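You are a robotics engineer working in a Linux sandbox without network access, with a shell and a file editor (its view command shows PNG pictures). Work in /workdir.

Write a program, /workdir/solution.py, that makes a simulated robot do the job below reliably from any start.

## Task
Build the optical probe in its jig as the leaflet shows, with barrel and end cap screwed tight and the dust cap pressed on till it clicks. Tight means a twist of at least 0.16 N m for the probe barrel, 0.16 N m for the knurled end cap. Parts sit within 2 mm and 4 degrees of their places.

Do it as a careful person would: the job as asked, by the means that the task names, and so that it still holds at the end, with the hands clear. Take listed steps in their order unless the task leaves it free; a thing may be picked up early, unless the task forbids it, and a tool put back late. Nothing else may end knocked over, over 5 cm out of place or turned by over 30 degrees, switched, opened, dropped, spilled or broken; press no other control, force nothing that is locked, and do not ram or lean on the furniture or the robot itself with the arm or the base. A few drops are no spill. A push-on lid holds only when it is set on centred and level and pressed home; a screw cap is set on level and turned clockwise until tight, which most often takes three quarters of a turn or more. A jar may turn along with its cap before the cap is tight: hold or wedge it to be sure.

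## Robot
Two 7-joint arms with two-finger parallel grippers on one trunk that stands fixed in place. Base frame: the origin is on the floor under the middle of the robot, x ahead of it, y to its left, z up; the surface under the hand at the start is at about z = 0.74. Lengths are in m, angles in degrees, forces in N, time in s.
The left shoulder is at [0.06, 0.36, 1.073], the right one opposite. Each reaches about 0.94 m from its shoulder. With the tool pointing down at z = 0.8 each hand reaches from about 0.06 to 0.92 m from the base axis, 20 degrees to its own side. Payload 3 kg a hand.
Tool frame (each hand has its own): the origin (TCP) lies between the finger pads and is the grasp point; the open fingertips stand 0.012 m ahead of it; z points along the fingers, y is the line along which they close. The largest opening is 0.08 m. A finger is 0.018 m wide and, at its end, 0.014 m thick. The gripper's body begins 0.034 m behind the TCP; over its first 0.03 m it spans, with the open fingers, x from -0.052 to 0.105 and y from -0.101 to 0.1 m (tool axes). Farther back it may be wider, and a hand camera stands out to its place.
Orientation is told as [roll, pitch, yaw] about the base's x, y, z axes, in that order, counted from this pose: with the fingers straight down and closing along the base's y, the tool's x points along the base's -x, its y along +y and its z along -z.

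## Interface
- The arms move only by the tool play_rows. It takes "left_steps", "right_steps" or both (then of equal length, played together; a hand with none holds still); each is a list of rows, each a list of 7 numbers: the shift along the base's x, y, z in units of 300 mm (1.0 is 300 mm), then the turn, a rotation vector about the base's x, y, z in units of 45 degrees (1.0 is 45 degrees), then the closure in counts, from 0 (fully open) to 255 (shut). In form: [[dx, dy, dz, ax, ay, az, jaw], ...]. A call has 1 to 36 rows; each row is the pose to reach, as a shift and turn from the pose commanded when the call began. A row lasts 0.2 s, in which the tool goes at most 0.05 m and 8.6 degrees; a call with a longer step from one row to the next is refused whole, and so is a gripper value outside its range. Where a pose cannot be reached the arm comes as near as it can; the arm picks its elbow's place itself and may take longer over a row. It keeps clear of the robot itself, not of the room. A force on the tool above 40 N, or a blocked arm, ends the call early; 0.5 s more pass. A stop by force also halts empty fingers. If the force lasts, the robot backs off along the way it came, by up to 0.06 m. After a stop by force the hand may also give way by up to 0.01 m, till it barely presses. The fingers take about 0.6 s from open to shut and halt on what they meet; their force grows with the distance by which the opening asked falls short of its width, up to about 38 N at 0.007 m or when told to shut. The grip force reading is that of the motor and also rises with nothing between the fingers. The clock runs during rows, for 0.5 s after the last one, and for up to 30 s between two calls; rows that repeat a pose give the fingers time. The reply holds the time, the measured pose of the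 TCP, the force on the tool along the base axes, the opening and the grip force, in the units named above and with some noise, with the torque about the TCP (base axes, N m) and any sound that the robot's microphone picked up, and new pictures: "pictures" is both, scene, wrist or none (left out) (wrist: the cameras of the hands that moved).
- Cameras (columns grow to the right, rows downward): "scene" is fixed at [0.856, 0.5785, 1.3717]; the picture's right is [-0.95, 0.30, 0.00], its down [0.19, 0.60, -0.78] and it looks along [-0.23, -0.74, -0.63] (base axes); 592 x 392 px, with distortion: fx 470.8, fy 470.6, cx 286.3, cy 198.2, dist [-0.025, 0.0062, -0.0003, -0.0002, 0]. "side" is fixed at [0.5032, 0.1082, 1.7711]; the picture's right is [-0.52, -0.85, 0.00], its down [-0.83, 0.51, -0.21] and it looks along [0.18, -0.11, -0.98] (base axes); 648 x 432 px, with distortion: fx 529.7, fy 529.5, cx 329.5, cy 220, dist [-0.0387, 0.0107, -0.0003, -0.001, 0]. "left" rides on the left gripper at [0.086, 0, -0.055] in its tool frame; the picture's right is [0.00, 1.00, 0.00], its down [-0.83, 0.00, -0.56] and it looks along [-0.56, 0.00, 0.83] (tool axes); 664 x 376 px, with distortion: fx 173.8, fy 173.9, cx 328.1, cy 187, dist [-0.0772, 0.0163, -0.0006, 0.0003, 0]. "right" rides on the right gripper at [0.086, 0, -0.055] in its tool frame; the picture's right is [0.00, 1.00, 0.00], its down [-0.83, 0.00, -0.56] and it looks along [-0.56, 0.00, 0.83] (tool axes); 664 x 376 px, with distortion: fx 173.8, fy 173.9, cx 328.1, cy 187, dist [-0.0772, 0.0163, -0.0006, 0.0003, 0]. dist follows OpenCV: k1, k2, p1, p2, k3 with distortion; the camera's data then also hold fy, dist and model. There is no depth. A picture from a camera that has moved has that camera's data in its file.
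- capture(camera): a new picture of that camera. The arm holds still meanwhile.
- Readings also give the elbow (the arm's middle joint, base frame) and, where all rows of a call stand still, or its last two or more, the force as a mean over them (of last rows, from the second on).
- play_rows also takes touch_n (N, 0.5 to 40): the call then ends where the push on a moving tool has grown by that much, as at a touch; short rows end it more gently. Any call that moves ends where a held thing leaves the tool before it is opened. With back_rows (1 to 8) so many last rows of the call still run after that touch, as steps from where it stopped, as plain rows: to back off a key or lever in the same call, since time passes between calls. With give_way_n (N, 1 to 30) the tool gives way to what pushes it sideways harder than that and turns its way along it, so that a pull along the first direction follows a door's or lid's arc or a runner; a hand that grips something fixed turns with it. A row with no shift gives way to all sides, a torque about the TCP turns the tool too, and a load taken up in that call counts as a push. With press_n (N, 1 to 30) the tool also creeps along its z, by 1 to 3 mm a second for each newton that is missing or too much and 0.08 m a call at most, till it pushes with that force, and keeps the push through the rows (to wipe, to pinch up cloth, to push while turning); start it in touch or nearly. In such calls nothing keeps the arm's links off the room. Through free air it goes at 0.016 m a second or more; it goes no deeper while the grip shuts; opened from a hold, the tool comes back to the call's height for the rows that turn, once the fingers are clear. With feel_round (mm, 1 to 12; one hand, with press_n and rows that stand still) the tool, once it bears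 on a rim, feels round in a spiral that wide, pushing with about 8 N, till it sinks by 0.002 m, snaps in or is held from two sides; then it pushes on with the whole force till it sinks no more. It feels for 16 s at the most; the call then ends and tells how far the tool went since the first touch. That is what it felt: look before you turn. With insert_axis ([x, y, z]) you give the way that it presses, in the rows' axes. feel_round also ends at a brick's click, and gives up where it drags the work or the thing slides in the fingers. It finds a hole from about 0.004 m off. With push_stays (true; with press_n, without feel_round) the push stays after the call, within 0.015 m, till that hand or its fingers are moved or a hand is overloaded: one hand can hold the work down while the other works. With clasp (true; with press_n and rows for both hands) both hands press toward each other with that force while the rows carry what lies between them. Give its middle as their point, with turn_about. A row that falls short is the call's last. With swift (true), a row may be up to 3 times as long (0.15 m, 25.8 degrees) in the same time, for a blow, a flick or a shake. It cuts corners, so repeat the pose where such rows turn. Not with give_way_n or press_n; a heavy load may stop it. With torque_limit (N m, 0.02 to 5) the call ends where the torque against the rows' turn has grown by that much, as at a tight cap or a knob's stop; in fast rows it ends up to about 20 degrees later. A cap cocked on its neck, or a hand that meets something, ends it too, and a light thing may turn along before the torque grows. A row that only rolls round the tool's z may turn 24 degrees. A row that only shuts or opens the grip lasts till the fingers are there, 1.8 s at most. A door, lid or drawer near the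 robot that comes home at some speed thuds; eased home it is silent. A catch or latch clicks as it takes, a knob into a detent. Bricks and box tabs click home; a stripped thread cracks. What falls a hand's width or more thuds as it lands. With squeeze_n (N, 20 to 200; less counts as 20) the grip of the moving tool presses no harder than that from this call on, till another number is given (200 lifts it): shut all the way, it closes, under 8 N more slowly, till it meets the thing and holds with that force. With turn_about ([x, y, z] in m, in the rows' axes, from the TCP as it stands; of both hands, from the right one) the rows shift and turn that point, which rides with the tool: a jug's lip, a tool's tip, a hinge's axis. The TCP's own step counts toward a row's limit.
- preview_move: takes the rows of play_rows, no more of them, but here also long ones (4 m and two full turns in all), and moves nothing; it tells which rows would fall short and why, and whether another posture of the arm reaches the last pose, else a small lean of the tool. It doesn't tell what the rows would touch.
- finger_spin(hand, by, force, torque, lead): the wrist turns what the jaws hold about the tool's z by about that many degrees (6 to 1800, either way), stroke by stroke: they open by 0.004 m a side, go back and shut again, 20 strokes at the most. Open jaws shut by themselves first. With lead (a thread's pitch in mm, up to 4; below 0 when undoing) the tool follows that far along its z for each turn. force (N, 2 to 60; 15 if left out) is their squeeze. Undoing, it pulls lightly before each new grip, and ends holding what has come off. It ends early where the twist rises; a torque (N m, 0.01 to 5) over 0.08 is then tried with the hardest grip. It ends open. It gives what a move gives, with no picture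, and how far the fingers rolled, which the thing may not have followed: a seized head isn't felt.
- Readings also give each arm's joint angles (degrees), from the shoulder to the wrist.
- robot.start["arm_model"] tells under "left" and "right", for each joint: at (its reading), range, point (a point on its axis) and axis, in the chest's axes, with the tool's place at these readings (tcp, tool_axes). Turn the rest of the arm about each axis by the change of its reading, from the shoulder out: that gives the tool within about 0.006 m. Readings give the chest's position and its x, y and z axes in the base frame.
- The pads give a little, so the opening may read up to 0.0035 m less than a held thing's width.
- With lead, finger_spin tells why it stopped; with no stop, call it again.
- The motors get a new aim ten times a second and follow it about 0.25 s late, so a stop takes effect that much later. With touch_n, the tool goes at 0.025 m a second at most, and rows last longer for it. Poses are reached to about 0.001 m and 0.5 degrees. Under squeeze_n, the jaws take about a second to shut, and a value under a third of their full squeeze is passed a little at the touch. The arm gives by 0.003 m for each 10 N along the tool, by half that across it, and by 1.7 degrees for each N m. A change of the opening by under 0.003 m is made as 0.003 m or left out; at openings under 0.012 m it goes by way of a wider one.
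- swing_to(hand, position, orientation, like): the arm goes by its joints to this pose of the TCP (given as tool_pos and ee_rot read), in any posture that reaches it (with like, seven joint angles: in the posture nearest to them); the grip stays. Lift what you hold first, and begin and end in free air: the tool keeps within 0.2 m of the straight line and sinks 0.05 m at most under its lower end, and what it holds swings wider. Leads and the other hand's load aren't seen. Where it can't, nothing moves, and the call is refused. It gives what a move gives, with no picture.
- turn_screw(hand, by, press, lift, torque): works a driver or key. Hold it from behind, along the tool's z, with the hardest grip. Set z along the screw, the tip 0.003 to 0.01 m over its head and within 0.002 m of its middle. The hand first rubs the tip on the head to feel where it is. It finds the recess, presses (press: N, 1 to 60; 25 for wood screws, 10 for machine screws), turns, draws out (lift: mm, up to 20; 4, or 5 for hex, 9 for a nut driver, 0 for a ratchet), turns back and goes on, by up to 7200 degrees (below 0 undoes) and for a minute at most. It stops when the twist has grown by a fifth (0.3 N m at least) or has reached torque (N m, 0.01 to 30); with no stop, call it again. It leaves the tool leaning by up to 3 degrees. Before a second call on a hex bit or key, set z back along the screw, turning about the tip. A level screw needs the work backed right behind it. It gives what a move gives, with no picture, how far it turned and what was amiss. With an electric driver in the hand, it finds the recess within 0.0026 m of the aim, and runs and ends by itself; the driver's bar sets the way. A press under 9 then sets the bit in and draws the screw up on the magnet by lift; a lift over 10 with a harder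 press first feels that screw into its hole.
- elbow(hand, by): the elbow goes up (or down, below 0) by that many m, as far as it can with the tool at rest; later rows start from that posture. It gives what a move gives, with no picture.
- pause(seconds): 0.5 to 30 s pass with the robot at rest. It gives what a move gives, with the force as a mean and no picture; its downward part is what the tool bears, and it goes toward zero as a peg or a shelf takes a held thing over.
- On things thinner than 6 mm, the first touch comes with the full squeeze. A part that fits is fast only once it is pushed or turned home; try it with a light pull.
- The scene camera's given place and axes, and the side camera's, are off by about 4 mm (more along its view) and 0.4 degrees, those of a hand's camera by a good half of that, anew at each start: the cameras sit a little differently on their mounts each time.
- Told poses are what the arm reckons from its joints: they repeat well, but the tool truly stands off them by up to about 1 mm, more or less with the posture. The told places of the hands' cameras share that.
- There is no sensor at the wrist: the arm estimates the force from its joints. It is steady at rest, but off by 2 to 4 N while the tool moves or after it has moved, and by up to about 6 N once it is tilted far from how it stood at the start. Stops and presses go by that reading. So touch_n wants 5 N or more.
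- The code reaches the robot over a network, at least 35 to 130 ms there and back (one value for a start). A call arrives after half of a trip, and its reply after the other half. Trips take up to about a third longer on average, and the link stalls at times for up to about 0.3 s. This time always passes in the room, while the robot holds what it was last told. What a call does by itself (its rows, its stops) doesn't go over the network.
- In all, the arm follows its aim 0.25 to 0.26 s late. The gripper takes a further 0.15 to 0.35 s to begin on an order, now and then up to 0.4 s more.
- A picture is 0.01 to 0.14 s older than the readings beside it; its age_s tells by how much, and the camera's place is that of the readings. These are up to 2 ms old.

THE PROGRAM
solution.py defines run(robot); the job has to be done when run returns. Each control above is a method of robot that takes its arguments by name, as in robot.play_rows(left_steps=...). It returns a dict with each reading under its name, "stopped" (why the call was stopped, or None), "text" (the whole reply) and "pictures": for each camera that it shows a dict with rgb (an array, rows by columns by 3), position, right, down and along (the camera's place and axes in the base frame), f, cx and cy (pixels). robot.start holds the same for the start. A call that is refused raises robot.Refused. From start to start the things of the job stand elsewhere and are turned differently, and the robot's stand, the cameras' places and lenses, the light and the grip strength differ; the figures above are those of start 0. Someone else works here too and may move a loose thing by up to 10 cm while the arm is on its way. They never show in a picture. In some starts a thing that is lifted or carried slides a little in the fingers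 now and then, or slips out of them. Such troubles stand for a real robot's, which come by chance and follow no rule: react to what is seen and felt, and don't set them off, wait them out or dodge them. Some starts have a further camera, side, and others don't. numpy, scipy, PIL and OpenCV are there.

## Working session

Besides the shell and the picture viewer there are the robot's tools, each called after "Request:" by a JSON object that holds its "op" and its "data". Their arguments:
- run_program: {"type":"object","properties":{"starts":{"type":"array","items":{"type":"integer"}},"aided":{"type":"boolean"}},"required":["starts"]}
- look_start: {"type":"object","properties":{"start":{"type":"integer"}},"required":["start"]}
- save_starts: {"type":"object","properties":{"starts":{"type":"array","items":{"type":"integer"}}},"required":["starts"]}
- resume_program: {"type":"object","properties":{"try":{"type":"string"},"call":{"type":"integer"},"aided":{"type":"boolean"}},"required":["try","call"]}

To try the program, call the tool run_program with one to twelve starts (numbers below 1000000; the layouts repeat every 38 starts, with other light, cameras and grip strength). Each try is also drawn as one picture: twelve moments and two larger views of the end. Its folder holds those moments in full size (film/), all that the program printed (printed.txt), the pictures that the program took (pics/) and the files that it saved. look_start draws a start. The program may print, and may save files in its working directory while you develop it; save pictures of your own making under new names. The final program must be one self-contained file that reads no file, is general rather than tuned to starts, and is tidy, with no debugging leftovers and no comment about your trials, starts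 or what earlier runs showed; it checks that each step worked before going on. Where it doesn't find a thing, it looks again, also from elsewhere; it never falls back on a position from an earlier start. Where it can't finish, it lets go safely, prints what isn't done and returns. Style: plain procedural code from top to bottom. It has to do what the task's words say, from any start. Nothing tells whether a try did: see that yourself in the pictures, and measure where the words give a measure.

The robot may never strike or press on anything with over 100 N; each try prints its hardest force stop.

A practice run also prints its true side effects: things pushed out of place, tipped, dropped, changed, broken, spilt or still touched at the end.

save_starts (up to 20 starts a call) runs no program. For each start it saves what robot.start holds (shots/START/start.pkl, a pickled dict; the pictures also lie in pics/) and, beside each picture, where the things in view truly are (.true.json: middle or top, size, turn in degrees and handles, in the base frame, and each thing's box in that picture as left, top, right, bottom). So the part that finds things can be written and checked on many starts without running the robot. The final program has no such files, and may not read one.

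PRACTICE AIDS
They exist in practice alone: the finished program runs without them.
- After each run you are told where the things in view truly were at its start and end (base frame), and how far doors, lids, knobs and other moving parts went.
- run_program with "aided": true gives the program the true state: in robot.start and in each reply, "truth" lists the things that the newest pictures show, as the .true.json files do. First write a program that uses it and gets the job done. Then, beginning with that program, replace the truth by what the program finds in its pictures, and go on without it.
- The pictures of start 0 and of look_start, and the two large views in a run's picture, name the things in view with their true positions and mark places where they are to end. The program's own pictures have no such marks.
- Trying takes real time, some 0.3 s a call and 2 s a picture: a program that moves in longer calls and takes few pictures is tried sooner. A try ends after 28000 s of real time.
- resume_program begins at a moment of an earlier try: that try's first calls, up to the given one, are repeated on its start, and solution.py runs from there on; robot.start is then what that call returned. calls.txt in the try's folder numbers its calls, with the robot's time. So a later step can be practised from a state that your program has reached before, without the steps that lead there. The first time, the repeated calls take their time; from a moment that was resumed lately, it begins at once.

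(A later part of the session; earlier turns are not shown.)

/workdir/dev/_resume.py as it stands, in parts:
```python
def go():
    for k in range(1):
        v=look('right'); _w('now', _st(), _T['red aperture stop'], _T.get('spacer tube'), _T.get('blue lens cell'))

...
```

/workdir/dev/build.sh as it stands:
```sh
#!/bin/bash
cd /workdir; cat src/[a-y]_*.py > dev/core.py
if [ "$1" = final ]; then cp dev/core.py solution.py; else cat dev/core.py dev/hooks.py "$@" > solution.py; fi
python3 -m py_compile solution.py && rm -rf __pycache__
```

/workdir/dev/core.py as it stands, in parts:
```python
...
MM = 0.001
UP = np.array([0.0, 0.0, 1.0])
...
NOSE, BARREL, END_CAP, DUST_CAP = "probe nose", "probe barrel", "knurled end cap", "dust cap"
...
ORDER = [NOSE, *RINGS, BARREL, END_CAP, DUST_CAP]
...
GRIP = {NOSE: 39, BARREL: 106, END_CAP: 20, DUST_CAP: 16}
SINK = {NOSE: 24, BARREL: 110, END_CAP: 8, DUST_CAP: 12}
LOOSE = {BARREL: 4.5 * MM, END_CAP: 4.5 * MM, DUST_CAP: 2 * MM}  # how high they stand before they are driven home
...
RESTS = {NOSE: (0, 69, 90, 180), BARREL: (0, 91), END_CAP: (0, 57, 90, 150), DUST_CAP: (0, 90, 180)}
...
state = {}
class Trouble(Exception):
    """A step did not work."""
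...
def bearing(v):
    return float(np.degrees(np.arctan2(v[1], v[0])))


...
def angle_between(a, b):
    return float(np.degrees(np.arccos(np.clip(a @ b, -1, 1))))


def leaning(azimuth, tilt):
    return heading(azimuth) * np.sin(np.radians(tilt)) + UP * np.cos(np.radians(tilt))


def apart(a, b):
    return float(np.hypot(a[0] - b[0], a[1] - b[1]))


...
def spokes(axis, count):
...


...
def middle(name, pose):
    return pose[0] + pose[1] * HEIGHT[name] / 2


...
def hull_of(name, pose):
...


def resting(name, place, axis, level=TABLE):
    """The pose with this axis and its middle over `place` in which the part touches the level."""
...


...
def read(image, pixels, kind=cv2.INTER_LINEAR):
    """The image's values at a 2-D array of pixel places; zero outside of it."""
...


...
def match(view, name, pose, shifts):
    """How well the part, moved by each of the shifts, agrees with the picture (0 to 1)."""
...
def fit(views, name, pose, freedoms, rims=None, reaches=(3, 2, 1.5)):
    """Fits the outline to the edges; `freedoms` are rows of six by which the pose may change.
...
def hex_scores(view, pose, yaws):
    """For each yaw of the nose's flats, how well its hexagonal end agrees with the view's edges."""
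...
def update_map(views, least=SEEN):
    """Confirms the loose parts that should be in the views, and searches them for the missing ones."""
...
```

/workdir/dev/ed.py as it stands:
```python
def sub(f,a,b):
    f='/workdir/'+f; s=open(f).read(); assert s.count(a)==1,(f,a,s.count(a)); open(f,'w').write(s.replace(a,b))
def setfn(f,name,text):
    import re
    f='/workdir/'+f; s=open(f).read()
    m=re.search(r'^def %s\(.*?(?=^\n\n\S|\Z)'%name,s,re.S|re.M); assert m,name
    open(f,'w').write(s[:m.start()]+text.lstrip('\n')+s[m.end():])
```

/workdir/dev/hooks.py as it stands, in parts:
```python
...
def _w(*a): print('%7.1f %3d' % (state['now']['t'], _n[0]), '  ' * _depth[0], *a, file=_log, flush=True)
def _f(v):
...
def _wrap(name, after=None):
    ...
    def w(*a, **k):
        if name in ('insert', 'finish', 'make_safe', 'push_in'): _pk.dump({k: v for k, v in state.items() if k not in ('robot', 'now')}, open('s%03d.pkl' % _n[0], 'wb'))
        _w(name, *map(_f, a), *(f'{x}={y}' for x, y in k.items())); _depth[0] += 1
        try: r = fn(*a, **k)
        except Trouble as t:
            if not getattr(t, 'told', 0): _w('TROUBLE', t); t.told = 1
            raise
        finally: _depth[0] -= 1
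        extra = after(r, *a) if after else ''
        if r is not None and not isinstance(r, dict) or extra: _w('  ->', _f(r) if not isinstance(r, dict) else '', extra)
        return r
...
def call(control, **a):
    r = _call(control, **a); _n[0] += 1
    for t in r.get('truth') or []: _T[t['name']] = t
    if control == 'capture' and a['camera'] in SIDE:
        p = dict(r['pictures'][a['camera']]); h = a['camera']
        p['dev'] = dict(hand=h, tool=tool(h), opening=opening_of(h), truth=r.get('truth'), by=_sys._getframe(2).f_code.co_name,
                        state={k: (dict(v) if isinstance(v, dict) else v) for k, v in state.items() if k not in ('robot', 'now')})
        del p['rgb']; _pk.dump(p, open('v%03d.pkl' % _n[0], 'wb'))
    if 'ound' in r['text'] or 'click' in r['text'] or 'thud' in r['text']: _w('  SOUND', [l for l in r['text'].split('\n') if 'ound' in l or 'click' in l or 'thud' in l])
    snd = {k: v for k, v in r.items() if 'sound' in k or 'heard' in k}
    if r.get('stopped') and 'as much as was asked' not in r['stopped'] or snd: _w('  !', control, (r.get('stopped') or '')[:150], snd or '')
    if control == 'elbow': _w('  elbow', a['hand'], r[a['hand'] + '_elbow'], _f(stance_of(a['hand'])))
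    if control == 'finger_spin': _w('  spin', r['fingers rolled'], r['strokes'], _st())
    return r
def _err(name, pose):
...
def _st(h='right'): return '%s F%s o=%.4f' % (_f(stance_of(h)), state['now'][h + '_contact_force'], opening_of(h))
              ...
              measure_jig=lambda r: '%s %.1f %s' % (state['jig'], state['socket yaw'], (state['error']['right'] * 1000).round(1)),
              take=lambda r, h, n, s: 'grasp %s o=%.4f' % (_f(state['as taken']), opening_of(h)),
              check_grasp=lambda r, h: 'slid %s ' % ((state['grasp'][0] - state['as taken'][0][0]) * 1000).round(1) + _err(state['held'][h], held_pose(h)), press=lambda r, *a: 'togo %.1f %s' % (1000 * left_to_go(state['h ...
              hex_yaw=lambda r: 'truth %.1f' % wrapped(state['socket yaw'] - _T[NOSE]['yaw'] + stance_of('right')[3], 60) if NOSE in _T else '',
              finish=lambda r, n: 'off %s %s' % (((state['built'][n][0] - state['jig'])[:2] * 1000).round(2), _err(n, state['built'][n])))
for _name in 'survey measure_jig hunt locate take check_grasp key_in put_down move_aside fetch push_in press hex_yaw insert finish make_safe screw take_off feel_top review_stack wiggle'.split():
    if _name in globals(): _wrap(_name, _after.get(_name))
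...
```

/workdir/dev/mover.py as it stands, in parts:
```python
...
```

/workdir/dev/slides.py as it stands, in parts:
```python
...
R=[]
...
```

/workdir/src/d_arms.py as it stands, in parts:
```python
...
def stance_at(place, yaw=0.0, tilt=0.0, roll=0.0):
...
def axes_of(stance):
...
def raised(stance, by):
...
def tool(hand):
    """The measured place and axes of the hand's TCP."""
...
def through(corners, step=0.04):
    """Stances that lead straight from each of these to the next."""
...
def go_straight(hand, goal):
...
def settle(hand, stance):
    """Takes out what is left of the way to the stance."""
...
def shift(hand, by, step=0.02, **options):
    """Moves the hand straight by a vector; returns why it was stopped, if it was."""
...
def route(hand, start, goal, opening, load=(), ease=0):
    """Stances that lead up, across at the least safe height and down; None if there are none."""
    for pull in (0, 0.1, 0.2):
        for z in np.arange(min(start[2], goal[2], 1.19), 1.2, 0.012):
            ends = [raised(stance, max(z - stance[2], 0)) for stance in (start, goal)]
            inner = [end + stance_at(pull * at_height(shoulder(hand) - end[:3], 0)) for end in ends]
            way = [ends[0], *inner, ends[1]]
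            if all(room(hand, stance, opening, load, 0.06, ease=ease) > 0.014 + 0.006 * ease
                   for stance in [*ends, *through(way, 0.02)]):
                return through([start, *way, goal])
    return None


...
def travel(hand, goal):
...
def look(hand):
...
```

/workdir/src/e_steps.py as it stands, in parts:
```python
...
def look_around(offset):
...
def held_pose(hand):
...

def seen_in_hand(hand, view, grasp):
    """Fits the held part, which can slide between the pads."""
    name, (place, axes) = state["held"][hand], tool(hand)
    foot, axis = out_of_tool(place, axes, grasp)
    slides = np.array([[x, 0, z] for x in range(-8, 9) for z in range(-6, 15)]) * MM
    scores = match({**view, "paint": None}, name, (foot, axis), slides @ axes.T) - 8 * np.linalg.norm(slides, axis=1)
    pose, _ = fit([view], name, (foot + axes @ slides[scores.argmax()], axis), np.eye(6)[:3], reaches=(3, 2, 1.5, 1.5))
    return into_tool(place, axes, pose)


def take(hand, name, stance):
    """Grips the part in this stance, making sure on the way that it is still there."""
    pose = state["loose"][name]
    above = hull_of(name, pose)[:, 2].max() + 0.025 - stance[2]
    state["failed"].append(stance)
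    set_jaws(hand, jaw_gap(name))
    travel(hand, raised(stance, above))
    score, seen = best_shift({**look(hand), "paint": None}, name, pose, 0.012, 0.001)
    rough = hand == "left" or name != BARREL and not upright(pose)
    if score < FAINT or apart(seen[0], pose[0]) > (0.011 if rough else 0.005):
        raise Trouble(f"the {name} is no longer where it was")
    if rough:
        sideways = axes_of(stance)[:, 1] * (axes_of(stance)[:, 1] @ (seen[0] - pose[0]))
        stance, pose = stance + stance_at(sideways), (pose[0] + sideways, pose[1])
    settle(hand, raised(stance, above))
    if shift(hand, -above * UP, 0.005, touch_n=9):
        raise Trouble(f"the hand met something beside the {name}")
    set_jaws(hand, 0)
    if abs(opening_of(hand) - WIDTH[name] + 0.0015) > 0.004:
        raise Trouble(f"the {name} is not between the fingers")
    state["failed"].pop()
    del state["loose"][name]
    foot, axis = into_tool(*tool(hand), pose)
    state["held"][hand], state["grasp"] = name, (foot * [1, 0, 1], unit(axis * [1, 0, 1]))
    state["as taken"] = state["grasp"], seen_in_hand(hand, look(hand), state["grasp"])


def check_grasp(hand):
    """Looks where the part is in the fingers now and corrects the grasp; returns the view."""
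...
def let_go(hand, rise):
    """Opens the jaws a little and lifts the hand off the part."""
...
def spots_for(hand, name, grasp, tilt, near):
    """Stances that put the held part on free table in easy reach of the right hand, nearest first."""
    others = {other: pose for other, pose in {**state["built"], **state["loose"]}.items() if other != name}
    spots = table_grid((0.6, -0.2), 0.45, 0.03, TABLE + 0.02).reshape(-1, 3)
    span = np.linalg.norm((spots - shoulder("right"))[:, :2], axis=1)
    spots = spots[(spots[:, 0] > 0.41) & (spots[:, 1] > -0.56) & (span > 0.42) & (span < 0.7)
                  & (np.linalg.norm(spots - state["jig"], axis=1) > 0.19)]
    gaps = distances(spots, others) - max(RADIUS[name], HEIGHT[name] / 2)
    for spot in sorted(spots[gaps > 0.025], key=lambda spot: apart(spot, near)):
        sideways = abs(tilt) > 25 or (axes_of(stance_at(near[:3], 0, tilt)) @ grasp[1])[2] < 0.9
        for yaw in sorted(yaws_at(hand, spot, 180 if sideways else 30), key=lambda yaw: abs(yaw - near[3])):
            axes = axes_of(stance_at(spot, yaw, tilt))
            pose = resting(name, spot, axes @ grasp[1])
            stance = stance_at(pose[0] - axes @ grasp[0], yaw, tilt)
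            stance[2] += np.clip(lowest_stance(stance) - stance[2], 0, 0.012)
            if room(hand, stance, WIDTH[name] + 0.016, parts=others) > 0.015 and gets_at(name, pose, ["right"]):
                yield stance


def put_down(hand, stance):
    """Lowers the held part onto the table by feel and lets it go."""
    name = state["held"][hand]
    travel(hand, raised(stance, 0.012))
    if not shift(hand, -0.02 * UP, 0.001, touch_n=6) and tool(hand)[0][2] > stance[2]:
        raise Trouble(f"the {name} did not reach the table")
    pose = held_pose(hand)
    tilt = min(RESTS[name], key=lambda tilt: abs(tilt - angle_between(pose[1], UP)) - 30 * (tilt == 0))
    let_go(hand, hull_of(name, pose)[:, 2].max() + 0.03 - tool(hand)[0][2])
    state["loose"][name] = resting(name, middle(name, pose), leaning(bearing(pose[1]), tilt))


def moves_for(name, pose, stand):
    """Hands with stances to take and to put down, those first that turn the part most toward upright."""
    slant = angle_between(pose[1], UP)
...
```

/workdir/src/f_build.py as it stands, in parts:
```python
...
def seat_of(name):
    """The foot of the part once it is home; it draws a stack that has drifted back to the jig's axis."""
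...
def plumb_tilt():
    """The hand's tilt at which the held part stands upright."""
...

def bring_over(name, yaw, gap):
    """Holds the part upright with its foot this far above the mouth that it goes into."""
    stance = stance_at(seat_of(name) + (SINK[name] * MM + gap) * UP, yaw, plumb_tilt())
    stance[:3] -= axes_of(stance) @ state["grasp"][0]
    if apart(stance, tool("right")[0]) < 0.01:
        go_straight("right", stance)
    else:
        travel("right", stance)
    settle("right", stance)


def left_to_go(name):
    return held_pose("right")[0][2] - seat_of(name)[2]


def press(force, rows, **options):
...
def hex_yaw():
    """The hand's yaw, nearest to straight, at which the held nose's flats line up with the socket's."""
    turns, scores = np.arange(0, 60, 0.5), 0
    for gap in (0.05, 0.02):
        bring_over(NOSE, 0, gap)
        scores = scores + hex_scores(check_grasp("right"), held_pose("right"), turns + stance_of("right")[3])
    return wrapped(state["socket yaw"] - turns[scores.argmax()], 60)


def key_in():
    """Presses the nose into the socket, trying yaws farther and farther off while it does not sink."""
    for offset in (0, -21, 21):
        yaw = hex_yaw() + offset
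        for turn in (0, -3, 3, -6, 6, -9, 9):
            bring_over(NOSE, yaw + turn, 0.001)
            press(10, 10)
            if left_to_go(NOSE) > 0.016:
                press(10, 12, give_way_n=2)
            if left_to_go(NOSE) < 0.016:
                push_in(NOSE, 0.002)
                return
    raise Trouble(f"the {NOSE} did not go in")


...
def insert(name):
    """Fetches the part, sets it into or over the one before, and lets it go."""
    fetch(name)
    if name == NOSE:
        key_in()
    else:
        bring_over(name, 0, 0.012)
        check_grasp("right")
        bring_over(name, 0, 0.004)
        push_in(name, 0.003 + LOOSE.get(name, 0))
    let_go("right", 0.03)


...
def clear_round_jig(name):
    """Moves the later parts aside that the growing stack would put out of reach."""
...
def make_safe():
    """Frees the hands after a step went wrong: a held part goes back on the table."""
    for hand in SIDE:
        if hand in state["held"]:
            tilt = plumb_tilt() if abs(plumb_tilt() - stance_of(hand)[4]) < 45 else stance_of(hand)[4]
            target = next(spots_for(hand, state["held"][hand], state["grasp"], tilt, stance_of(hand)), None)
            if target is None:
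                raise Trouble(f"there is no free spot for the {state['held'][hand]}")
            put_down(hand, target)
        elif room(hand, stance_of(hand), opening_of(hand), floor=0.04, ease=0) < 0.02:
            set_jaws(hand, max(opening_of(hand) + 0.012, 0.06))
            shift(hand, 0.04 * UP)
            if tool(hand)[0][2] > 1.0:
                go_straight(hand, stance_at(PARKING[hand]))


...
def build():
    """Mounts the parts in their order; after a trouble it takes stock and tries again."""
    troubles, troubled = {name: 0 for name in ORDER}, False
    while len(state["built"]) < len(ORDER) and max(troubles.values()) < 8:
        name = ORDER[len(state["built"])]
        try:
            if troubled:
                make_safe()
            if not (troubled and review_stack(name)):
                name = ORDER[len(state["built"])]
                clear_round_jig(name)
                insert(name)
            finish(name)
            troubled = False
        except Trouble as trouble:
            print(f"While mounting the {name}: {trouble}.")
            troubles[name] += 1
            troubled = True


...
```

```bash
cd /workdir; cp -r src /tmp/src_035; python3 - <<'E'
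import sys,re; sys.path.insert(0,'dev')
from ed import *
S='src/e_steps.py'; B='src/f_build.py'; A='src/d_arms.py'
setfn(S,'seen_in_hand','')
sub(S,'''    state["as taken"] = state["grasp"], seen_in_hand(hand, look(hand), state["grasp"])
''','')
setfn(S,'check_grasp','''def check_grasp():
    """Looks where the right hand holds its part, which can slide out between the pads; returns the view."""
    name, view, (place, axes) = state["held"]["right"], look("right"), tool("right")
    foot, axis = held_pose("right")
    slides = np.array([[0, y, z] for y in range(-3, 4) for z in np.arange(-2, 12, 0.5)]) * MM
    scores = match({**view, "paint": None}, name, (foot, axis), slides @ axes.T) - 8 * np.linalg.norm(slides, axis=1)
    seen, _ = fit([view], name, (foot + axes @ slides[scores.argmax()], axis), np.c_[axes.T[1:], np.zeros((2, 3))],
                  reaches=(2, 1.5, 1.5))[0]
    slide = (seen - foot) @ axes
    state["grasp"] = state["grasp"][0] + slide * [0, 1, slide[2] > MM], state["grasp"][1]
    return view
''')
sub(B,'hex_scores(check_grasp("right"),','hex_scores(check_grasp(),')
setfn(B,'bring_over','''def bring_over(name, yaw, gap, aside=0.0):
    """Holds the part upright with its foot this far above the mouth that it goes into."""
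    stance = stance_at(seat_of(name) + (SINK[name] * MM + gap) * UP + aside, yaw, plumb_tilt())
    stance[:3] -= axes_of(stance) @ state["grasp"][0]
    if apart(stance, tool("right")[0]) < 0.01:
        go_straight("right", stance)
    else:
        travel("right", stance)
    settle("right", stance)
''')
setfn(B,'left_to_go','''def left_to_go(name):
    """How far the held part can still be pushed down."""
    return held_pose("right")[0][2] - seat_of(name)[2] - LOOSE.get(name, 0)
''')
setfn(B,'push_in','''def pressed_in(name):
    """Presses the part down till it sinks no more; returns whether that is all the way."""
    for _ in range(7):
        before = min(left_to_go(name), SINK[name] * MM - LOOSE.get(name, 0))
        press(10, int(np.clip(8 + left_to_go(name) / 0.002, 8, 24)))
        if left_to_go(name) < 0.002:
            return True
        if left_to_go(name) > before - 0.002:
            break
    check_grasp()
    return left_to_go(name) < 0.002


def push_in(name):
    """Presses the part in, trying places farther and farther aside while it stands on the rim."""
    bring_over(name, 0, 0.012)
    check_grasp()
    for aside in [0.0, *(1.5 * MM * spokes(UP, 6)), *(3 * MM * spokes(UP, 12))]:
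        bring_over(name, 0, 0.004, aside)
        if pressed_in(name):
            return
    raise Trouble(f"the {name} did not go in")
''')
sub(B,'''            if left_to_go(NOSE) < 0.016:
                push_in(NOSE, 0.002)
                return
''','''            if left_to_go(NOSE) < 0.016 and pressed_in(NOSE):
                return
''')
sub(B,'''        bring_over(name, 0, 0.012)
        check_grasp("right")
        bring_over(name, 0, 0.004)
        push_in(name, 0.003 + LOOSE.get(name, 0))
''','''        push_in(name)
''')
setfn(S,'put_down','''def put_down(hand, stance):
    """Lowers the held part onto the table by feel and lets it go."""
    name = state["held"][hand]
    travel(hand, raised(stance, 0.06))
    if shift(hand, -0.048 * UP, 0.005, touch_n=9):
        state["failed"].append(stance)
        raise Trouble(f"something is in the way of the {name}")
    if not shift(hand, -0.02 * UP, 0.001, touch_n=6) and tool(hand)[0][2] > stance[2]:
        raise Trouble(f"the {name} did not reach the table")
    pose = held_pose(hand)
    tilt = min(RESTS[name], key=lambda tilt: abs(tilt - angle_between(pose[1], UP)) - 30 * (tilt == 0))
    let_go(hand, hull_of(name, pose)[:, 2].max() + 0.03 - tool(hand)[0][2])
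    state["loose"][name] = resting(name, middle(name, pose), leaning(bearing(pose[1]), tilt))
''')
sub(S,'''    for spot in sorted(spots[gaps > 0.025], key=lambda spot: apart(spot, near)):
''','''    free = [spot for spot in spots[gaps > 0.025] if all(apart(spot, failed) > 0.08 for failed in state["failed"])]
    for spot in sorted(free, key=lambda spot: apart(spot, near)):
''')
sub(A,'''                return through([start, *way, goal])
''','''                return through([start, *way, goal], 0.02 if load else 0.04)
''')
sub(A,'''    """Stances that lead up, across at the least safe height and down; None if there are none."""''','''    """Stances that lead up, across at the least safe height and down, gently with a load; None if there are none."""''')
sub(B,'''                name = ORDER[len(state["built"])]
                clear_round_jig(name)
''','''                name = ORDER[len(state["built"])]
                if troubles[name] > 1:
                    update_map(look_around(0.0))
                clear_round_jig(name)
''')
for f in (S,B):
    s=open(f).read(); s=re.sub(r'\n{4,}','\n\n\n',s); open(f,'w').write(s)
H='dev/hooks.py'
sub(H,"_f(state['as taken'])","_f(state['grasp'])")
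sub(H,"""lambda r, h: 'slid %s ' % ((state['grasp'][0] - state['as taken'][0][0]) * 1000).round(1) + _err(state['held'][h], held_pose(h))""","""lambda r, h='right': 'slid %s ' % ((state['grasp'][0] - [0, 0, GRIP[state['held'][h]] * MM]) * 1000).round(1) + _err(state['held'][h], held_pose(h))""")
sub(H,"'insert', 'finish', 'make_safe', 'push_in'","'insert', 'finish', 'make_safe', 'push_in', 'put_down'")
sub(H,"push_in press hex_yaw","push_in pressed_in press hex_yaw")
sub(H,"if r is not None and not isinstance(r, dict) or extra: _w(","if r is not None and not isinstance(r, dict) or extra: _w(")
sub(H,"        _w(name, *map(_f, a)","        _w(name, *map(_f, a)")
sub(H,"    if control == 'elbow':","    if 'left the tool' in (r.get('stopped') or ''): _w('  slip at', _st('left'), _st('right'))\n    if control == 'elbow':")
E
grep -n "as taken\|seen_in_hand" src/* dev/hooks.py; dev/build.sh; sed -n '/^def follow/,/^def go_straight/p' src/d_arms.py
```

```text
def follow(hand, stances):
    """Moves through the stances and comes to rest in the last."""
    for first in range(0, len(stances), 20):
        keep_elbow_up(hand)
        stretch = stances[first:first + 20]
        state["yaw"][hand] = stretch[len(stretch) // 2][3]
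        stopped = play(hand, rows_to(hand, stretch + stretch[-1:] * 2))
        if stopped or np.linalg.norm(tool(hand)[0] - stretch[-1][:3]) > 0.008:
            raise Trouble(f"the {hand} hand did not get there ({stopped or 'out of reach'})")


def go_straight(hand, goal):
```

Request:
{"op": "run_program", "data": {"starts": [21,22,23,24,25,26,27,28,30,31,32,18], "aided": true}}

```text
start 21: the program ran to its end; ended at 2210 s after 827 calls; force stops 0; side effects: op end is still touched; picture: runs/037_start21/film.png
truly, at the start (base frame, m): probe nose middle [0.61, 0.018, 0.764], turned 121.0 degrees; blue lens cell middle [0.756, -0.38, 0.751], turned -174.0 degrees; spacer tube middle [0.752, 0.2, 0.753], turned 3.0 degrees; red aperture stop middle [0.442, -0.478, 0.749], turned 61.0 degrees; green lens cell middle [0.368, -0.006, 0.75], turned 131.0 degrees; black baffle ring middle [0.57, -0.337, 0.749], turned -130.0 degrees; purple filter cell middle [0.464, -0.105, 0.749], turned 138.0 degrees; pressure ring middle [0.491, -0.225, 0.749], turned -153.0 degrees; probe barrel middle [0.397, 0.136, 0.765], turned 97.0 degrees; knurled end cap middle [0.736, -0.018, 0.757], turned -11.0 degrees; dust cap middle [0.667, -0.223, 0.75], turned 118.0 degrees
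truly, at the end (base frame, m): probe nose middle [0.61, -0.1, 0.776], turned 91.0 degrees; blue lens cell middle [0.61, -0.1, 0.806], turned -171.0 degrees; spacer tube middle [0.61, -0.1, 0.824], turned 9.0 degrees; red aperture stop middle [0.61, -0.1, 0.84], turned 64.0 degrees; green lens cell middle [0.61, -0.1, 0.853], turned 112.0 degrees; black baffle ring middle [0.61, -0.1, 0.867], turned -133.0 degrees; purple filter cell middle [0.61, -0.1, 0.879], turned 135.0 degrees; pressure ring middle [0.61, -0.1, 0.892], turned -154.0 degrees; probe barrel middle [0.61, -0.1, 0.85], turned -28.0 degrees; knurled end cap middle [0.175, 0.378, 0.76], turned 180.0 degrees; dust cap middle [0.667, -0.223, 0.75], turned 118.0 degrees
While mounting the probe nose: the probe nose slipped out of the fingers.
While mounting the knurled end cap: the knurled end cap slipped out of the fingers.
While mounting the knurled end cap: the knurled end cap was not found.
While mounting the knurled end cap: the knurled end cap was not found.
While mounting the knurled end cap: the knurled end cap was not found.
While mounting the knurled end cap: the knurled end cap was not found.
While mounting the knurled end cap: the knurled end cap was not found.
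While mounting the knurled end cap: the knurled end cap was not found.
While mounting the knurled end cap: the knurled end cap was not found.
Not done: knurled end cap, dust cap.

start 22: the program ran to its end; ended at 892 s after 400 calls; force stops 0; side effects: none; picture: runs/037_start22/film.png
truly, at the start (base frame, m): probe nose middle [0.565, -0.234, 0.764], turned 119.0 degrees; blue lens cell middle [0.494, -0.064, 0.751], turned -74.0 degrees; spacer tube middle [0.788, -0.038, 0.753], turned 169.0 degrees; red aperture stop middle [0.478, -0.26, 0.749], turned -21.0 degrees; green lens cell middle [0.564, -0.069, 0.75], turned -150.0 degrees; black baffle ring middle [0.601, -0.362, 0.749], turned -93.0 degrees; purple filter cell middle [0.735, 0.223, 0.749], turned -149.0 degrees; pressure ring middle [0.494, -0.148, 0.749], turned 161.0 degrees; probe barrel middle [0.591, 0.115, 0.765], turned 82.0 degrees; knurled end cap middle [0.693, -0.281, 0.757], turned 17.0 degrees; dust cap middle [0.588, -0.012, 0.75], turned -23.0 degrees
truly, at the end (base frame, m): probe nose middle [0.66, -0.15, 0.776], turned 150.0 degrees; blue lens cell middle [0.66, -0.15, 0.806], turned -93.0 degrees; spacer tube middle [0.66, -0.15, 0.824], turned 165.0 degrees; red aperture stop middle [0.66, -0.15, 0.84], turned -15.0 degrees; green lens cell middle [0.661, -0.15, 0.853], turned -165.0 degrees; purple filter cell middle [0.66, -0.15, 0.879], turned -148.0 degrees; pressure ring middle [0.66, -0.15, 0.892], turned 166.0 degrees; probe barrel middle [0.66, -0.15, 0.85], turned 67.0 degrees; knurled end cap middle [0.66, -0.15, 0.919], turned 42.0 degrees; dust cap middle [0.66, -0.15, 0.934], turned -27.0 degrees
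The probe is built.

start 23: the program ran to its end; ended at 958 s after 415 calls; force stops 0; side effects: none; picture: runs/037_start23/film.png
truly, at the start (base frame, m): probe nose middle [0.568, -0.118, 0.764], turned 103.0 degrees; blue lens cell middle [0.798, -0.037, 0.751], turned 144.0 degrees; spacer tube middle [0.669, 0.029, 0.753], turned -11.0 degrees; red aperture stop middle [0.755, -0.479, 0.749], turned 134.0 degrees; green lens cell middle [0.636, -0.107, 0.75], turned 172.0 degrees; black baffle ring middle [0.694, -0.277, 0.749], turned 23.0 degrees; purple filter cell middle [0.478, -0.141, 0.749], turned 91.0 degrees; pressure ring middle [0.473, -0.206, 0.749], turned -155.0 degrees; probe barrel middle [0.792, 0.091, 0.765], turned -99.0 degrees; knurled end cap middle [0.847, -0.234, 0.757], turned 166.0 degrees; dust cap middle [0.608, -0.029, 0.75], turned 169.0 degrees
truly, at the end (base frame, m): probe nose middle [0.71, -0.15, 0.776], turned 90.0 degrees; blue lens cell middle [0.71, -0.15, 0.806], turned 106.0 degrees; spacer tube middle [0.71, -0.15, 0.824], turned -14.0 degrees; red aperture stop middle [0.711, -0.15, 0.84], turned 130.0 degrees; green lens cell middle [0.711, -0.15, 0.853], turned 164.0 degrees; black baffle ring middle [0.711, -0.15, 0.867], turned 1.0 degrees; purple filter cell middle [0.711, -0.15, 0.879], turned 50.0 degrees; pressure ring middle [0.711, -0.15, 0.892], turned -156.0 degrees; probe barrel middle [0.71, -0.15, 0.85], turned 58.0 degrees; knurled end cap middle [0.71, -0.15, 0.919], turned 168.0 degrees; dust cap middle [0.71, -0.15, 0.935], turned 168.0 degrees
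The probe is built.

start 24: the program ran to its end; ended at 918 s after 405 calls; force stops 0; side effects: none; picture: runs/037_start24/film.png
truly, at the start (base frame, m): probe nose middle [0.446, 0.245, 0.764], turned -5.0 degrees; blue lens cell middle [0.561, -0.138, 0.751], turned 101.0 degrees; spacer tube middle [0.836, 0.216, 0.753], turned -72.0 degrees; red aperture stop middle [0.583, -0.322, 0.749], turned 61.0 degrees; green lens cell middle [0.496, -0.052, 0.75], turned -77.0 degrees; black baffle ring middle [0.663, -0.433, 0.749], turned -22.0 degrees; purple filter cell middle [0.602, 0.102, 0.749], turned 140.0 degrees; pressure ring middle [0.758, -0.174, 0.749], turned 98.0 degrees; probe barrel middle [0.745, 0.073, 0.765], turned 95.0 degrees; knurled end cap middle [0.653, -0.201, 0.757], turned 54.0 degrees; dust cap middle [0.447, -0.26, 0.75], turned 174.0 degrees
truly, at the end (base frame, m): probe nose middle [0.66, -0.05, 0.776], turned -29.0 degrees; blue lens cell middle [0.66, -0.05, 0.806], turned 108.0 degrees; spacer tube middle [0.66, -0.05, 0.824], turned -87.0 degrees; red aperture stop middle [0.66, -0.05, 0.84], turned 59.0 degrees; green lens cell middle [0.66, -0.049, 0.853], turned -81.0 degrees; purple filter cell middle [0.66, -0.049, 0.879], turned 146.0 degrees; pressure ring middle [0.66, -0.049, 0.892], turned 99.0 degrees; probe barrel middle [0.66, -0.05, 0.85], turned 64.0 degrees; knurled end cap middle [0.66, -0.05, 0.919], turned 51.0 degrees; dust cap middle [0.66, -0.05, 0.934], turned 174.0 degrees
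While mounting the pressure ring: the pressure ring is no longer where it was.
The probe is built.

start 25: the program ran to its end; ended at 860 s after 389 calls; force stops 0; side effects: none; picture: runs/037_start25/film.png
truly, at the start (base frame, m): probe nose middle [0.722, -0.326, 0.764], turned 32.0 degrees; blue lens cell middle [0.576, -0.358, 0.751], turned 74.0 degrees; spacer tube middle [0.677, -0.01, 0.753], turned -6.0 degrees; red aperture stop middle [0.659, -0.243, 0.749], turned -115.0 degrees; green lens cell middle [0.466, -0.028, 0.75], turned 174.0 degrees; black baffle ring middle [0.788, -0.25, 0.749], turned -23.0 degrees; purple filter cell middle [0.694, 0.072, 0.749], turned 22.0 degrees; pressure ring middle [0.559, -0.58, 0.749], turned -94.0 degrees; probe barrel middle [0.827, 0.143, 0.765], turned -32.0 degrees; knurled end cap middle [0.757, -0.42, 0.757], turned 20.0 degrees; dust cap middle [0.574, -0.258, 0.75], turned -174.0 degrees
truly, at the end (base frame, m): probe nose middle [0.71, -0.15, 0.776], turned 31.0 degrees; blue lens cell middle [0.71, -0.15, 0.806], turned 76.0 degrees; spacer tube middle [0.71, -0.15, 0.824], turned -5.0 degrees; red aperture stop middle [0.71, -0.15, 0.84], turned -140.0 degrees; green lens cell middle [0.71, -0.15, 0.853], turned -180.0 degrees; black baffle ring middle [0.709, -0.15, 0.867], turned -15.0 degrees; purple filter cell middle [0.71, -0.15, 0.879], turned 18.0 degrees; pressure ring middle [0.71, -0.15, 0.892], turned -99.0 degrees; probe barrel middle [0.71, -0.15, 0.85], turned 72.0 degrees; knurled end cap middle [0.71, -0.15, 0.919], turned 30.0 degrees; dust cap middle [0.71, -0.151, 0.935], turned -170.0 degrees
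The probe is built.

start 26: the program ran to its end; ended at 867 s after 388 calls; force stops 0; side effects: none; picture: runs/037_start26/film.png
truly, at the start (base frame, m): probe nose middle [0.571, 0.208, 0.764], turned 105.0 degrees; blue lens cell middle [0.718, -0.335, 0.751], turned -19.0 degrees; spacer tube middle [0.516, -0.059, 0.753], turned -89.0 degrees; red aperture stop middle [0.652, -0.235, 0.749], turned 148.0 degrees; green lens cell middle [0.75, -0.106, 0.75], turned -27.0 degrees; black baffle ring middle [0.478, -0.405, 0.749], turned 81.0 degrees; purple filter cell middle [0.798, 0.002, 0.749], turned -81.0 degrees; pressure ring middle [0.533, -0.143, 0.749], turned -129.0 degrees; probe barrel middle [0.614, 0.063, 0.765], turned 19.0 degrees; knurled end cap middle [0.786, -0.193, 0.757], turned -16.0 degrees; dust cap middle [0.443, -0.146, 0.75], turned -157.0 degrees
truly, at the end (base frame, m): probe nose middle [0.66, -0.05, 0.776], turned 90.0 degrees; blue lens cell middle [0.66, -0.05, 0.806], turned 14.0 degrees; spacer tube middle [0.661, -0.05, 0.824], turned -91.0 degrees; red aperture stop middle [0.66, -0.05, 0.84], turned 153.0 degrees; green lens cell middle [0.66, -0.05, 0.853], turned -41.0 degrees; black baffle ring middle [0.66, -0.05, 0.867], turned 89.0 degrees; purple filter cell middle [0.66, -0.05, 0.879], turned 75.0 degrees; pressure ring middle [0.66, -0.05, 0.892], turned -121.0 degrees; probe barrel middle [0.66, -0.05, 0.85], turned 64.0 degrees; knurled end cap middle [0.66, -0.05, 0.919], turned -16.0 degrees; dust cap middle [0.66, -0.05, 0.934], turned -156.0 degrees
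The probe is built.

start 27: the program ran to its end; ended at 969 s after 446 calls; force stops 0; side effects: none; picture: runs/037_start27/film.png
truly, at the start (base frame, m): probe nose middle [0.537, -0.104, 0.764], turned -101.0 degrees; blue lens cell middle [0.657, -0.373, 0.751], turned -124.0 degrees; spacer tube middle [0.817, 0.197, 0.753], turned 63.0 degrees; red aperture stop middle [0.758, -0.466, 0.749], turned 109.0 degrees; green lens cell middle [0.453, -0.084, 0.75], turned -45.0 degrees; black baffle ring middle [0.511, -0.497, 0.749], turned 146.0 degrees; purple filter cell middle [0.68, -0.034, 0.749], turned -50.0 degrees; pressure ring middle [0.774, -0.111, 0.749], turned 34.0 degrees; probe barrel middle [0.652, 0.056, 0.765], turned -14.0 degrees; knurled end cap middle [0.503, -0.198, 0.757], turned -180.0 degrees; dust cap middle [0.767, -0.178, 0.75], turned -127.0 degrees; probe leaflet middle [0.953, -0.14, 0.873], turned -92.0 degrees
truly, at the end (base frame, m): probe nose middle [0.66, -0.15, 0.776], turned -90.0 degrees; blue lens cell middle [0.66, -0.15, 0.806], turned -122.0 degrees; spacer tube middle [0.66, -0.15, 0.824], turned 66.0 degrees; red aperture stop middle [0.66, -0.15, 0.84], turned 104.0 degrees; green lens cell middle [0.66, -0.15, 0.853], turned -49.0 degrees; black baffle ring middle [0.66, -0.15, 0.867], turned 149.0 degrees; purple filter cell middle [0.66, -0.15, 0.879], turned -166.0 degrees; pressure ring middle [0.66, -0.149, 0.892], turned 24.0 degrees; probe barrel middle [0.66, -0.15, 0.85], turned 55.0 degrees; knurled end cap middle [0.66, -0.15, 0.919], turned 172.0 degrees; dust cap middle [0.66, -0.15, 0.935], turned -66.0 degrees
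While mounting the dust cap: the dust cap is not home.
The probe is built.

start 28: the program ran to its end; ended at 936 s after 408 calls; force stops 0; side effects: none; picture: runs/037_start28/film.png
truly, at the start (base frame, m): probe nose middle [0.744, 0.167, 0.764], turned -127.0 degrees; blue lens cell middle [0.532, -0.138, 0.751], turned 13.0 degrees; spacer tube middle [0.51, 0.097, 0.753], turned 34.0 degrees; red aperture stop middle [0.607, -0.203, 0.749], turned -59.0 degrees; green lens cell middle [0.446, -0.061, 0.75], turned -123.0 degrees; black baffle ring middle [0.73, -0.19, 0.749], turned -21.0 degrees; purple filter cell middle [0.615, 0.143, 0.749], turned 0.0 degrees; pressure ring middle [0.742, 0.038, 0.749], turned -71.0 degrees; probe barrel middle [0.584, 0.245, 0.765], turned 147.0 degrees; knurled end cap middle [0.617, -0.132, 0.757], turned 83.0 degrees; dust cap middle [0.707, -0.305, 0.75], turned 175.0 degrees
truly, at the end (base frame, m): probe nose middle [0.61, 0.0, 0.776], turned -149.0 degrees; blue lens cell middle [0.61, 0.0, 0.806], turned 17.0 degrees; spacer tube middle [0.61, 0.0, 0.824], turned 34.0 degrees; red aperture stop middle [0.61, 0.0, 0.84], turned -89.0 degrees; green lens cell middle [0.61, 0.0, 0.853], turned -114.0 degrees; black baffle ring middle [0.61, 0.0, 0.867], turned -18.0 degrees; purple filter cell middle [0.61, 0.0, 0.879], turned -56.0 degrees; pressure ring middle [0.61, 0.0, 0.892], turned -43.0 degrees; probe barrel middle [0.61, 0.0, 0.85], turned -104.0 degrees; knurled end cap middle [0.61, 0.0, 0.919], turned 46.0 degrees; dust cap middle [0.61, 0.0, 0.934], turned 170.0 degrees
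The probe is built.

start 30: the program ran to its end; ended at 921 s after 410 calls; force stops 0; side effects: none; picture: runs/037_start30/film.png
truly, at the start (base frame, m): probe nose middle [0.577, 0.163, 0.764], turned 159.0 degrees; blue lens cell middle [0.5, -0.016, 0.751], turned 145.0 degrees; spacer tube middle [0.618, -0.015, 0.753], turned 156.0 degrees; red aperture stop middle [0.498, -0.134, 0.749], turned 60.0 degrees; green lens cell middle [0.775, -0.213, 0.75], turned 152.0 degrees; black baffle ring middle [0.633, -0.478, 0.749], turned -72.0 degrees; purple filter cell middle [0.846, -0.042, 0.749], turned 29.0 degrees; pressure ring middle [0.822, -0.404, 0.749], turned -38.0 degrees; probe barrel middle [0.737, 0.156, 0.765], turned 175.0 degrees; knurled end cap middle [0.627, -0.215, 0.757], turned 95.0 degrees; dust cap middle [0.855, -0.319, 0.75], turned -92.0 degrees
truly, at the end (base frame, m): probe nose middle [0.71, -0.1, 0.776], turned 150.0 degrees; blue lens cell middle [0.711, -0.1, 0.806], turned 151.0 degrees; spacer tube middle [0.711, -0.1, 0.824], turned 151.0 degrees; red aperture stop middle [0.711, -0.1, 0.84], turned 61.0 degrees; green lens cell middle [0.71, -0.1, 0.853], turned 152.0 degrees; black baffle ring middle [0.71, -0.1, 0.867], turned -79.0 degrees; purple filter cell middle [0.71, -0.1, 0.879], turned 127.0 degrees; pressure ring middle [0.71, -0.1, 0.892], turned -36.0 degrees; probe barrel middle [0.71, -0.1, 0.85], turned -46.0 degrees; knurled end cap middle [0.71, -0.1, 0.919], turned 94.0 degrees; dust cap middle [0.71, -0.1, 0.934], turned -124.0 degrees
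The probe is built.

start 31: the program ran to its end; ended at 1219 s after 509 calls; force stops 0; side effects: none; picture: runs/037_start31/film.png
truly, at the start (base frame, m): probe nose middle [0.535, 0.262, 0.764], turned -58.0 degrees; blue lens cell middle [0.73, 0.108, 0.751], turned 108.0 degrees; spacer tube middle [0.76, 0.2, 0.753], turned 154.0 degrees; red aperture stop middle [0.839, -0.097, 0.749], turned 134.0 degrees; green lens cell middle [0.585, -0.054, 0.75], turned -49.0 degrees; black baffle ring middle [0.504, -0.152, 0.749], turned -22.0 degrees; purple filter cell middle [0.62, 0.165, 0.749], turned 58.0 degrees; pressure ring middle [0.577, -0.317, 0.749], turned 130.0 degrees; probe barrel middle [0.82, 0.079, 0.765], turned -78.0 degrees; knurled end cap middle [0.659, -0.218, 0.757], turned -48.0 degrees; dust cap middle [0.573, -0.219, 0.75], turned -116.0 degrees; probe leaflet middle [0.997, -0.107, 0.873], turned -92.0 degrees
truly, at the end (base frame, m): probe nose middle [0.71, -0.05, 0.776], turned -30.0 degrees; blue lens cell middle [0.71, -0.05, 0.806], turned 127.0 degrees; spacer tube middle [0.71, -0.05, 0.824], turned 165.0 degrees; red aperture stop middle [0.71, -0.05, 0.84], turned -153.0 degrees; green lens cell middle [0.71, -0.05, 0.853], turned -43.0 degrees; black baffle ring middle [0.71, -0.05, 0.867], turned -16.0 degrees; purple filter cell middle [0.71, -0.05, 0.879], turned 61.0 degrees; probe barrel middle [0.71, -0.05, 0.85], turned 48.0 degrees; knurled end cap middle [0.71, -0.05, 0.919], turned -45.0 degrees; dust cap middle [0.71, -0.05, 0.934], turned -114.0 degrees
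While mounting the spacer tube: the spacer tube slipped out of the fingers.
While mounting the green lens cell: the green lens cell slipped out of the fingers.
The probe is built.

start 32: the program ran to its end; ended at 1017 s after 457 calls; force stops 0; side effects: none; picture: runs/037_start32/film.png
truly, at the start (base frame, m): probe nose middle [0.842, -0.283, 0.764], turned -136.0 degrees; blue lens cell middle [0.685, -0.451, 0.751], turned -86.0 degrees; spacer tube middle [0.52, -0.25, 0.753], turned 26.0 degrees; red aperture stop middle [0.604, -0.274, 0.749], turned -97.0 degrees; green lens cell middle [0.58, -0.037, 0.75], turned -129.0 degrees; black baffle ring middle [0.536, -0.542, 0.749], turned -149.0 degrees; purple filter cell middle [0.834, -0.1, 0.749], turned -79.0 degrees; pressure ring middle [0.734, -0.079, 0.749], turned 108.0 degrees; probe barrel middle [0.6, -0.135, 0.765], turned -165.0 degrees; knurled end cap middle [0.834, -0.577, 0.757], turned -118.0 degrees; dust cap middle [0.828, -0.444, 0.75], turned 94.0 degrees
truly, at the end (base frame, m): probe nose middle [0.71, -0.25, 0.776], turned -150.0 degrees; blue lens cell middle [0.71, -0.25, 0.806], turned -91.0 degrees; spacer tube middle [0.71, -0.25, 0.824], turned 15.0 degrees; red aperture stop middle [0.71, -0.25, 0.84], turned -97.0 degrees; green lens cell middle [0.71, -0.25, 0.853], turned -71.0 degrees; purple filter cell middle [0.71, -0.25, 0.879], turned -83.0 degrees; pressure ring middle [0.71, -0.25, 0.892], turned 117.0 degrees; probe barrel middle [0.71, -0.25, 0.85], turned 91.0 degrees; knurled end cap middle [0.71, -0.25, 0.919], turned -134.0 degrees; dust cap middle [0.71, -0.25, 0.934], turned 101.0 degrees
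While mounting the probe barrel: the probe barrel slipped out of the fingers.
The probe is built.

start 18: the program ran to its end; ended at 1177 s after 505 calls; force stops 0; side effects: none; picture: runs/037_start18/film.png
truly, at the start (base frame, m): probe nose middle [0.4, 0.103, 0.764], turned 40.0 degrees; blue lens cell middle [0.515, -0.329, 0.751], turned 13.0 degrees; spacer tube middle [0.816, 0.072, 0.753], turned 156.0 degrees; red aperture stop middle [0.416, -0.139, 0.749], turned -82.0 degrees; green lens cell middle [0.638, 0.058, 0.75], turned -19.0 degrees; black baffle ring middle [0.603, -0.425, 0.749], turned -79.0 degrees; purple filter cell middle [0.722, 0.105, 0.749], turned -16.0 degrees; pressure ring middle [0.41, -0.058, 0.749], turned 125.0 degrees; probe barrel middle [0.533, -0.006, 0.765], turned -165.0 degrees; knurled end cap middle [0.725, -0.118, 0.757], turned 90.0 degrees; dust cap middle [0.631, 0.127, 0.75], turned -130.0 degrees
truly, at the end (base frame, m): probe nose middle [0.61, -0.1, 0.776], turned 31.0 degrees; blue lens cell middle [0.61, -0.1, 0.806], turned 16.0 degrees; spacer tube middle [0.61, -0.1, 0.824], turned 37.0 degrees; red aperture stop middle [0.61, -0.1, 0.84], turned -81.0 degrees; green lens cell middle [0.61, -0.1, 0.853], turned -17.0 degrees; black baffle ring middle [0.61, -0.1, 0.867], turned -74.0 degrees; purple filter cell middle [0.611, -0.1, 0.879], turned -135.0 degrees; pressure ring middle [0.611, -0.1, 0.892], turned 135.0 degrees; probe barrel middle [0.61, -0.1, 0.85], turned 50.0 degrees; knurled end cap middle [0.61, -0.1, 0.919], turned 102.0 degrees; dust cap middle [0.61, -0.1, 0.934], turned -125.0 degrees
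While mounting the probe nose: the probe nose slipped out of the fingers.
While mounting the probe nose: the probe nose is no longer where it was.
While mounting the blue lens cell: the blue lens cell slipped out of the fingers.
While mounting the pressure ring: the pressure ring slipped out of the fingers.
The probe is built.
```

```bash
cd /workdir; python3 dev/slips.py 037; python3 dev/mover.py 037 | grep -v '\[\]'; python3 dev/slides.py 037; n=$(grep "TROUBLE the knurled end cap slipped" runs/037_start21/log.txt | awk '{print $2}'); awk -v n=$n '($2>=n-12 && $2<=n+6)' runs/037_start21/log.txt | sed -E 's/ +/ /g' | cut -c1-190;  n=$(grep -m1 "TROUBLE" runs/037_start27/log.txt | awk '{print $2}'); awk -v n=$n '($2>=n-14 && $2<=n+22)' runs/037_start27/log.txt | sed -E 's/ +/ /g' | cut -c1-150
```

```text
_start18 probe nose row None from 0.3991 0.1026 hand at [0.399 0.103 0.848] -> (array([0.396, 0.095, 0.764]), 0)
_start18 blue lens ce row None from 0.5144 -0.329 hand at [ 0.514 -0.329  0.829] -> (array([ 0.516, -0.318,  0.751]), 0)
_start18 pressure rin row None from 0.4097 -0.0582 hand at [ 0.409 -0.059  0.828] -> (array([ 0.411, -0.054,  0.749]), 0)
_start21 probe nose row None from 0.6096 0.0158 hand at [0.61  0.016 0.832] -> (array([0.611, 0.015, 0.764]), 0)
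_start21 knurled end  row None from 0.5707 0.0983 hand at [ 0.607 -0.083  0.952] -> (array([0.175, 0.386, 0.76 ]), 90)
_start31 spacer tube row None from 0.7587 0.2008 hand at [0.744 0.192 0.835] -> (array([0.742, 0.124, 0.753]), 180)
_start31 green lens c row None from 0.5829 -0.0545 hand at [ 0.583 -0.055  0.884] -> (array([ 0.594, -0.057,  0.75 ]), 0)
_start32 probe barrel row None from 0.5395 -0.141 hand at [ 0.653 -0.212  1.026] -> (array([ 0.669, -0.097,  0.765]), 91)
_start24 ['pressure rin 244-247 62mm tilt 0 (take)']
_start32 ['probe nose 14-17 60mm tilt 0 (measure_jig)']
0 nan nan
 783.9 359 -> ([0.5707 0.0983 0.74] [0 0 1]) truth err [ 0.7 -1.7 0. ] tilt 0/0
 783.9 359 take right knurled end cap [0.5707 0.0983 0.76 -3.098 0 0]
 797.7 368 -> None grasp ([0.0005 0 0.0204] [0.0017 0 -1]) o=0.0496
 797.7 368 push_in knurled end cap
 802.5 369 SOUND ['heard: thud']
 802.5 369 ! play_rows stopped in row 22 (right hand): the held thing left the tool; the commanded pose is now the measured one {'heard': 'thud'}
 802.5 369 slip at [0.3299 0.3801 1.33 0.2984 -0.3 -0.3] F[-0.3, 0.2, -0.5] o=0.0667 [0.6066 -0.0834 0.9522 -0.0998 -0.1 0.1] F[-2.5, 0.5, -1.1] o=0.0336
 802.5 369 TROUBLE the knurled end cap slipped out of the fingers
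 802.5 369 make_safe
 802.5 369 review_stack knurled end cap
 802.5 369 feel_top knurled end cap 8 0.05
 808.7 372 press 8 25
 814.3 373 -> None [0.6107 -0.1011 0.9226 -0.1005 -0.3 -0.1] F[-4.4, 0.1, 8.2] o=0.0299
 815.6 374 -> -0.0134 
 815.6 374 -> False 
 815.6 374 insert knurled end cap
 815.6 374 fetch knurled end cap
 815.6 374 locate knurled end cap
 815.6 374 hunt knurled end cap
 922.1 421 check_grasp
 922.1 422 -> slid [-0.6 -2.1 0.2] truth err [-1.5 -1.3 -0.2] tilt 1/1
 925.9 425 pressed_in dust cap
 925.9 425 press 10 14
 929.2 426 -> None togo -1.6 [0.6587 -0.1483 0.9406 -0.2986 -0.4 0.2] F[1.3, -0.2, 9.6] o=0.0168
 929.2 426 -> True 
 931.0 427 ! play_rows {'heard': 'snap'}
 931.9 428 finish dust cap
 931.9 428 feel_top dust cap 28
 934.4 430 press 28 25
 939.9 431 -> None [0.6611 -0.1498 0.9581 -0.2014 -0.8 -0.1] F[0.3, 0.1, 29.6] o=0.0000
 940.9 432 -> 0.0021 
 940.9 432 TROUBLE the dust cap is not home
 940.9 432 make_safe
 940.9 432 review_stack dust cap
 940.9 432 feel_top dust cap 8 0.05
 946.4 435 press 8 25
 951.9 436 -> None [0.6598 -0.15 0.958 0.2005 -0.1 0.3] F[1.7, 1.9, 8.1] o=0.0000
 952.8 437 -> 0.002 
 952.8 437 -> True 
 952.8 437 finish dust cap
 952.8 437 feel_top dust cap 28
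 954.9 439 press 28 25
 960.4 440 -> None [0.6611 -0.1498 0.9577 0.2 -0.4 0] F[-0.6, 0.3, 27.2] o=0.0000
 961.4 441 -> 0.0017 
 962.8 443 -> None off [0.31 0.4 ] truth err [-0.7 -0.2 -1. ] tilt 0/0
 962.8 443 make_safe
 964.2 444 elbow left [-0.0919, 0.2789, 1.3502] [0.3298 0.3805 1.33 0.1 -0.1 0]
 965.3 445 make_safe/workdir/dev/slides.py:16: RuntimeWarning: Mean of empty slice.
  R=np.array(R); print(len(R),R.mean(0),R.std(0))
numpy/_core/_methods.py:144: RuntimeWarning: invalid value encountered in scalar divide
  ret = ret.dtype.type(ret / rcount)
numpy/_core/_methods.py:222: RuntimeWarning: Degrees of freedom <= 0 for slice
  ret = _var(a, axis=axis, dtype=dtype, out=out, ddof=ddof,
numpy/_core/_methods.py:180: RuntimeWarning: invalid value encountered in divide
  arrmean = um.true_divide(arrmean, div, out=arrmean,
numpy/_core/_methods.py:214: RuntimeWarning: invalid value encountered in scalar divide
  ret = ret.dtype.type(ret / rcount)
```

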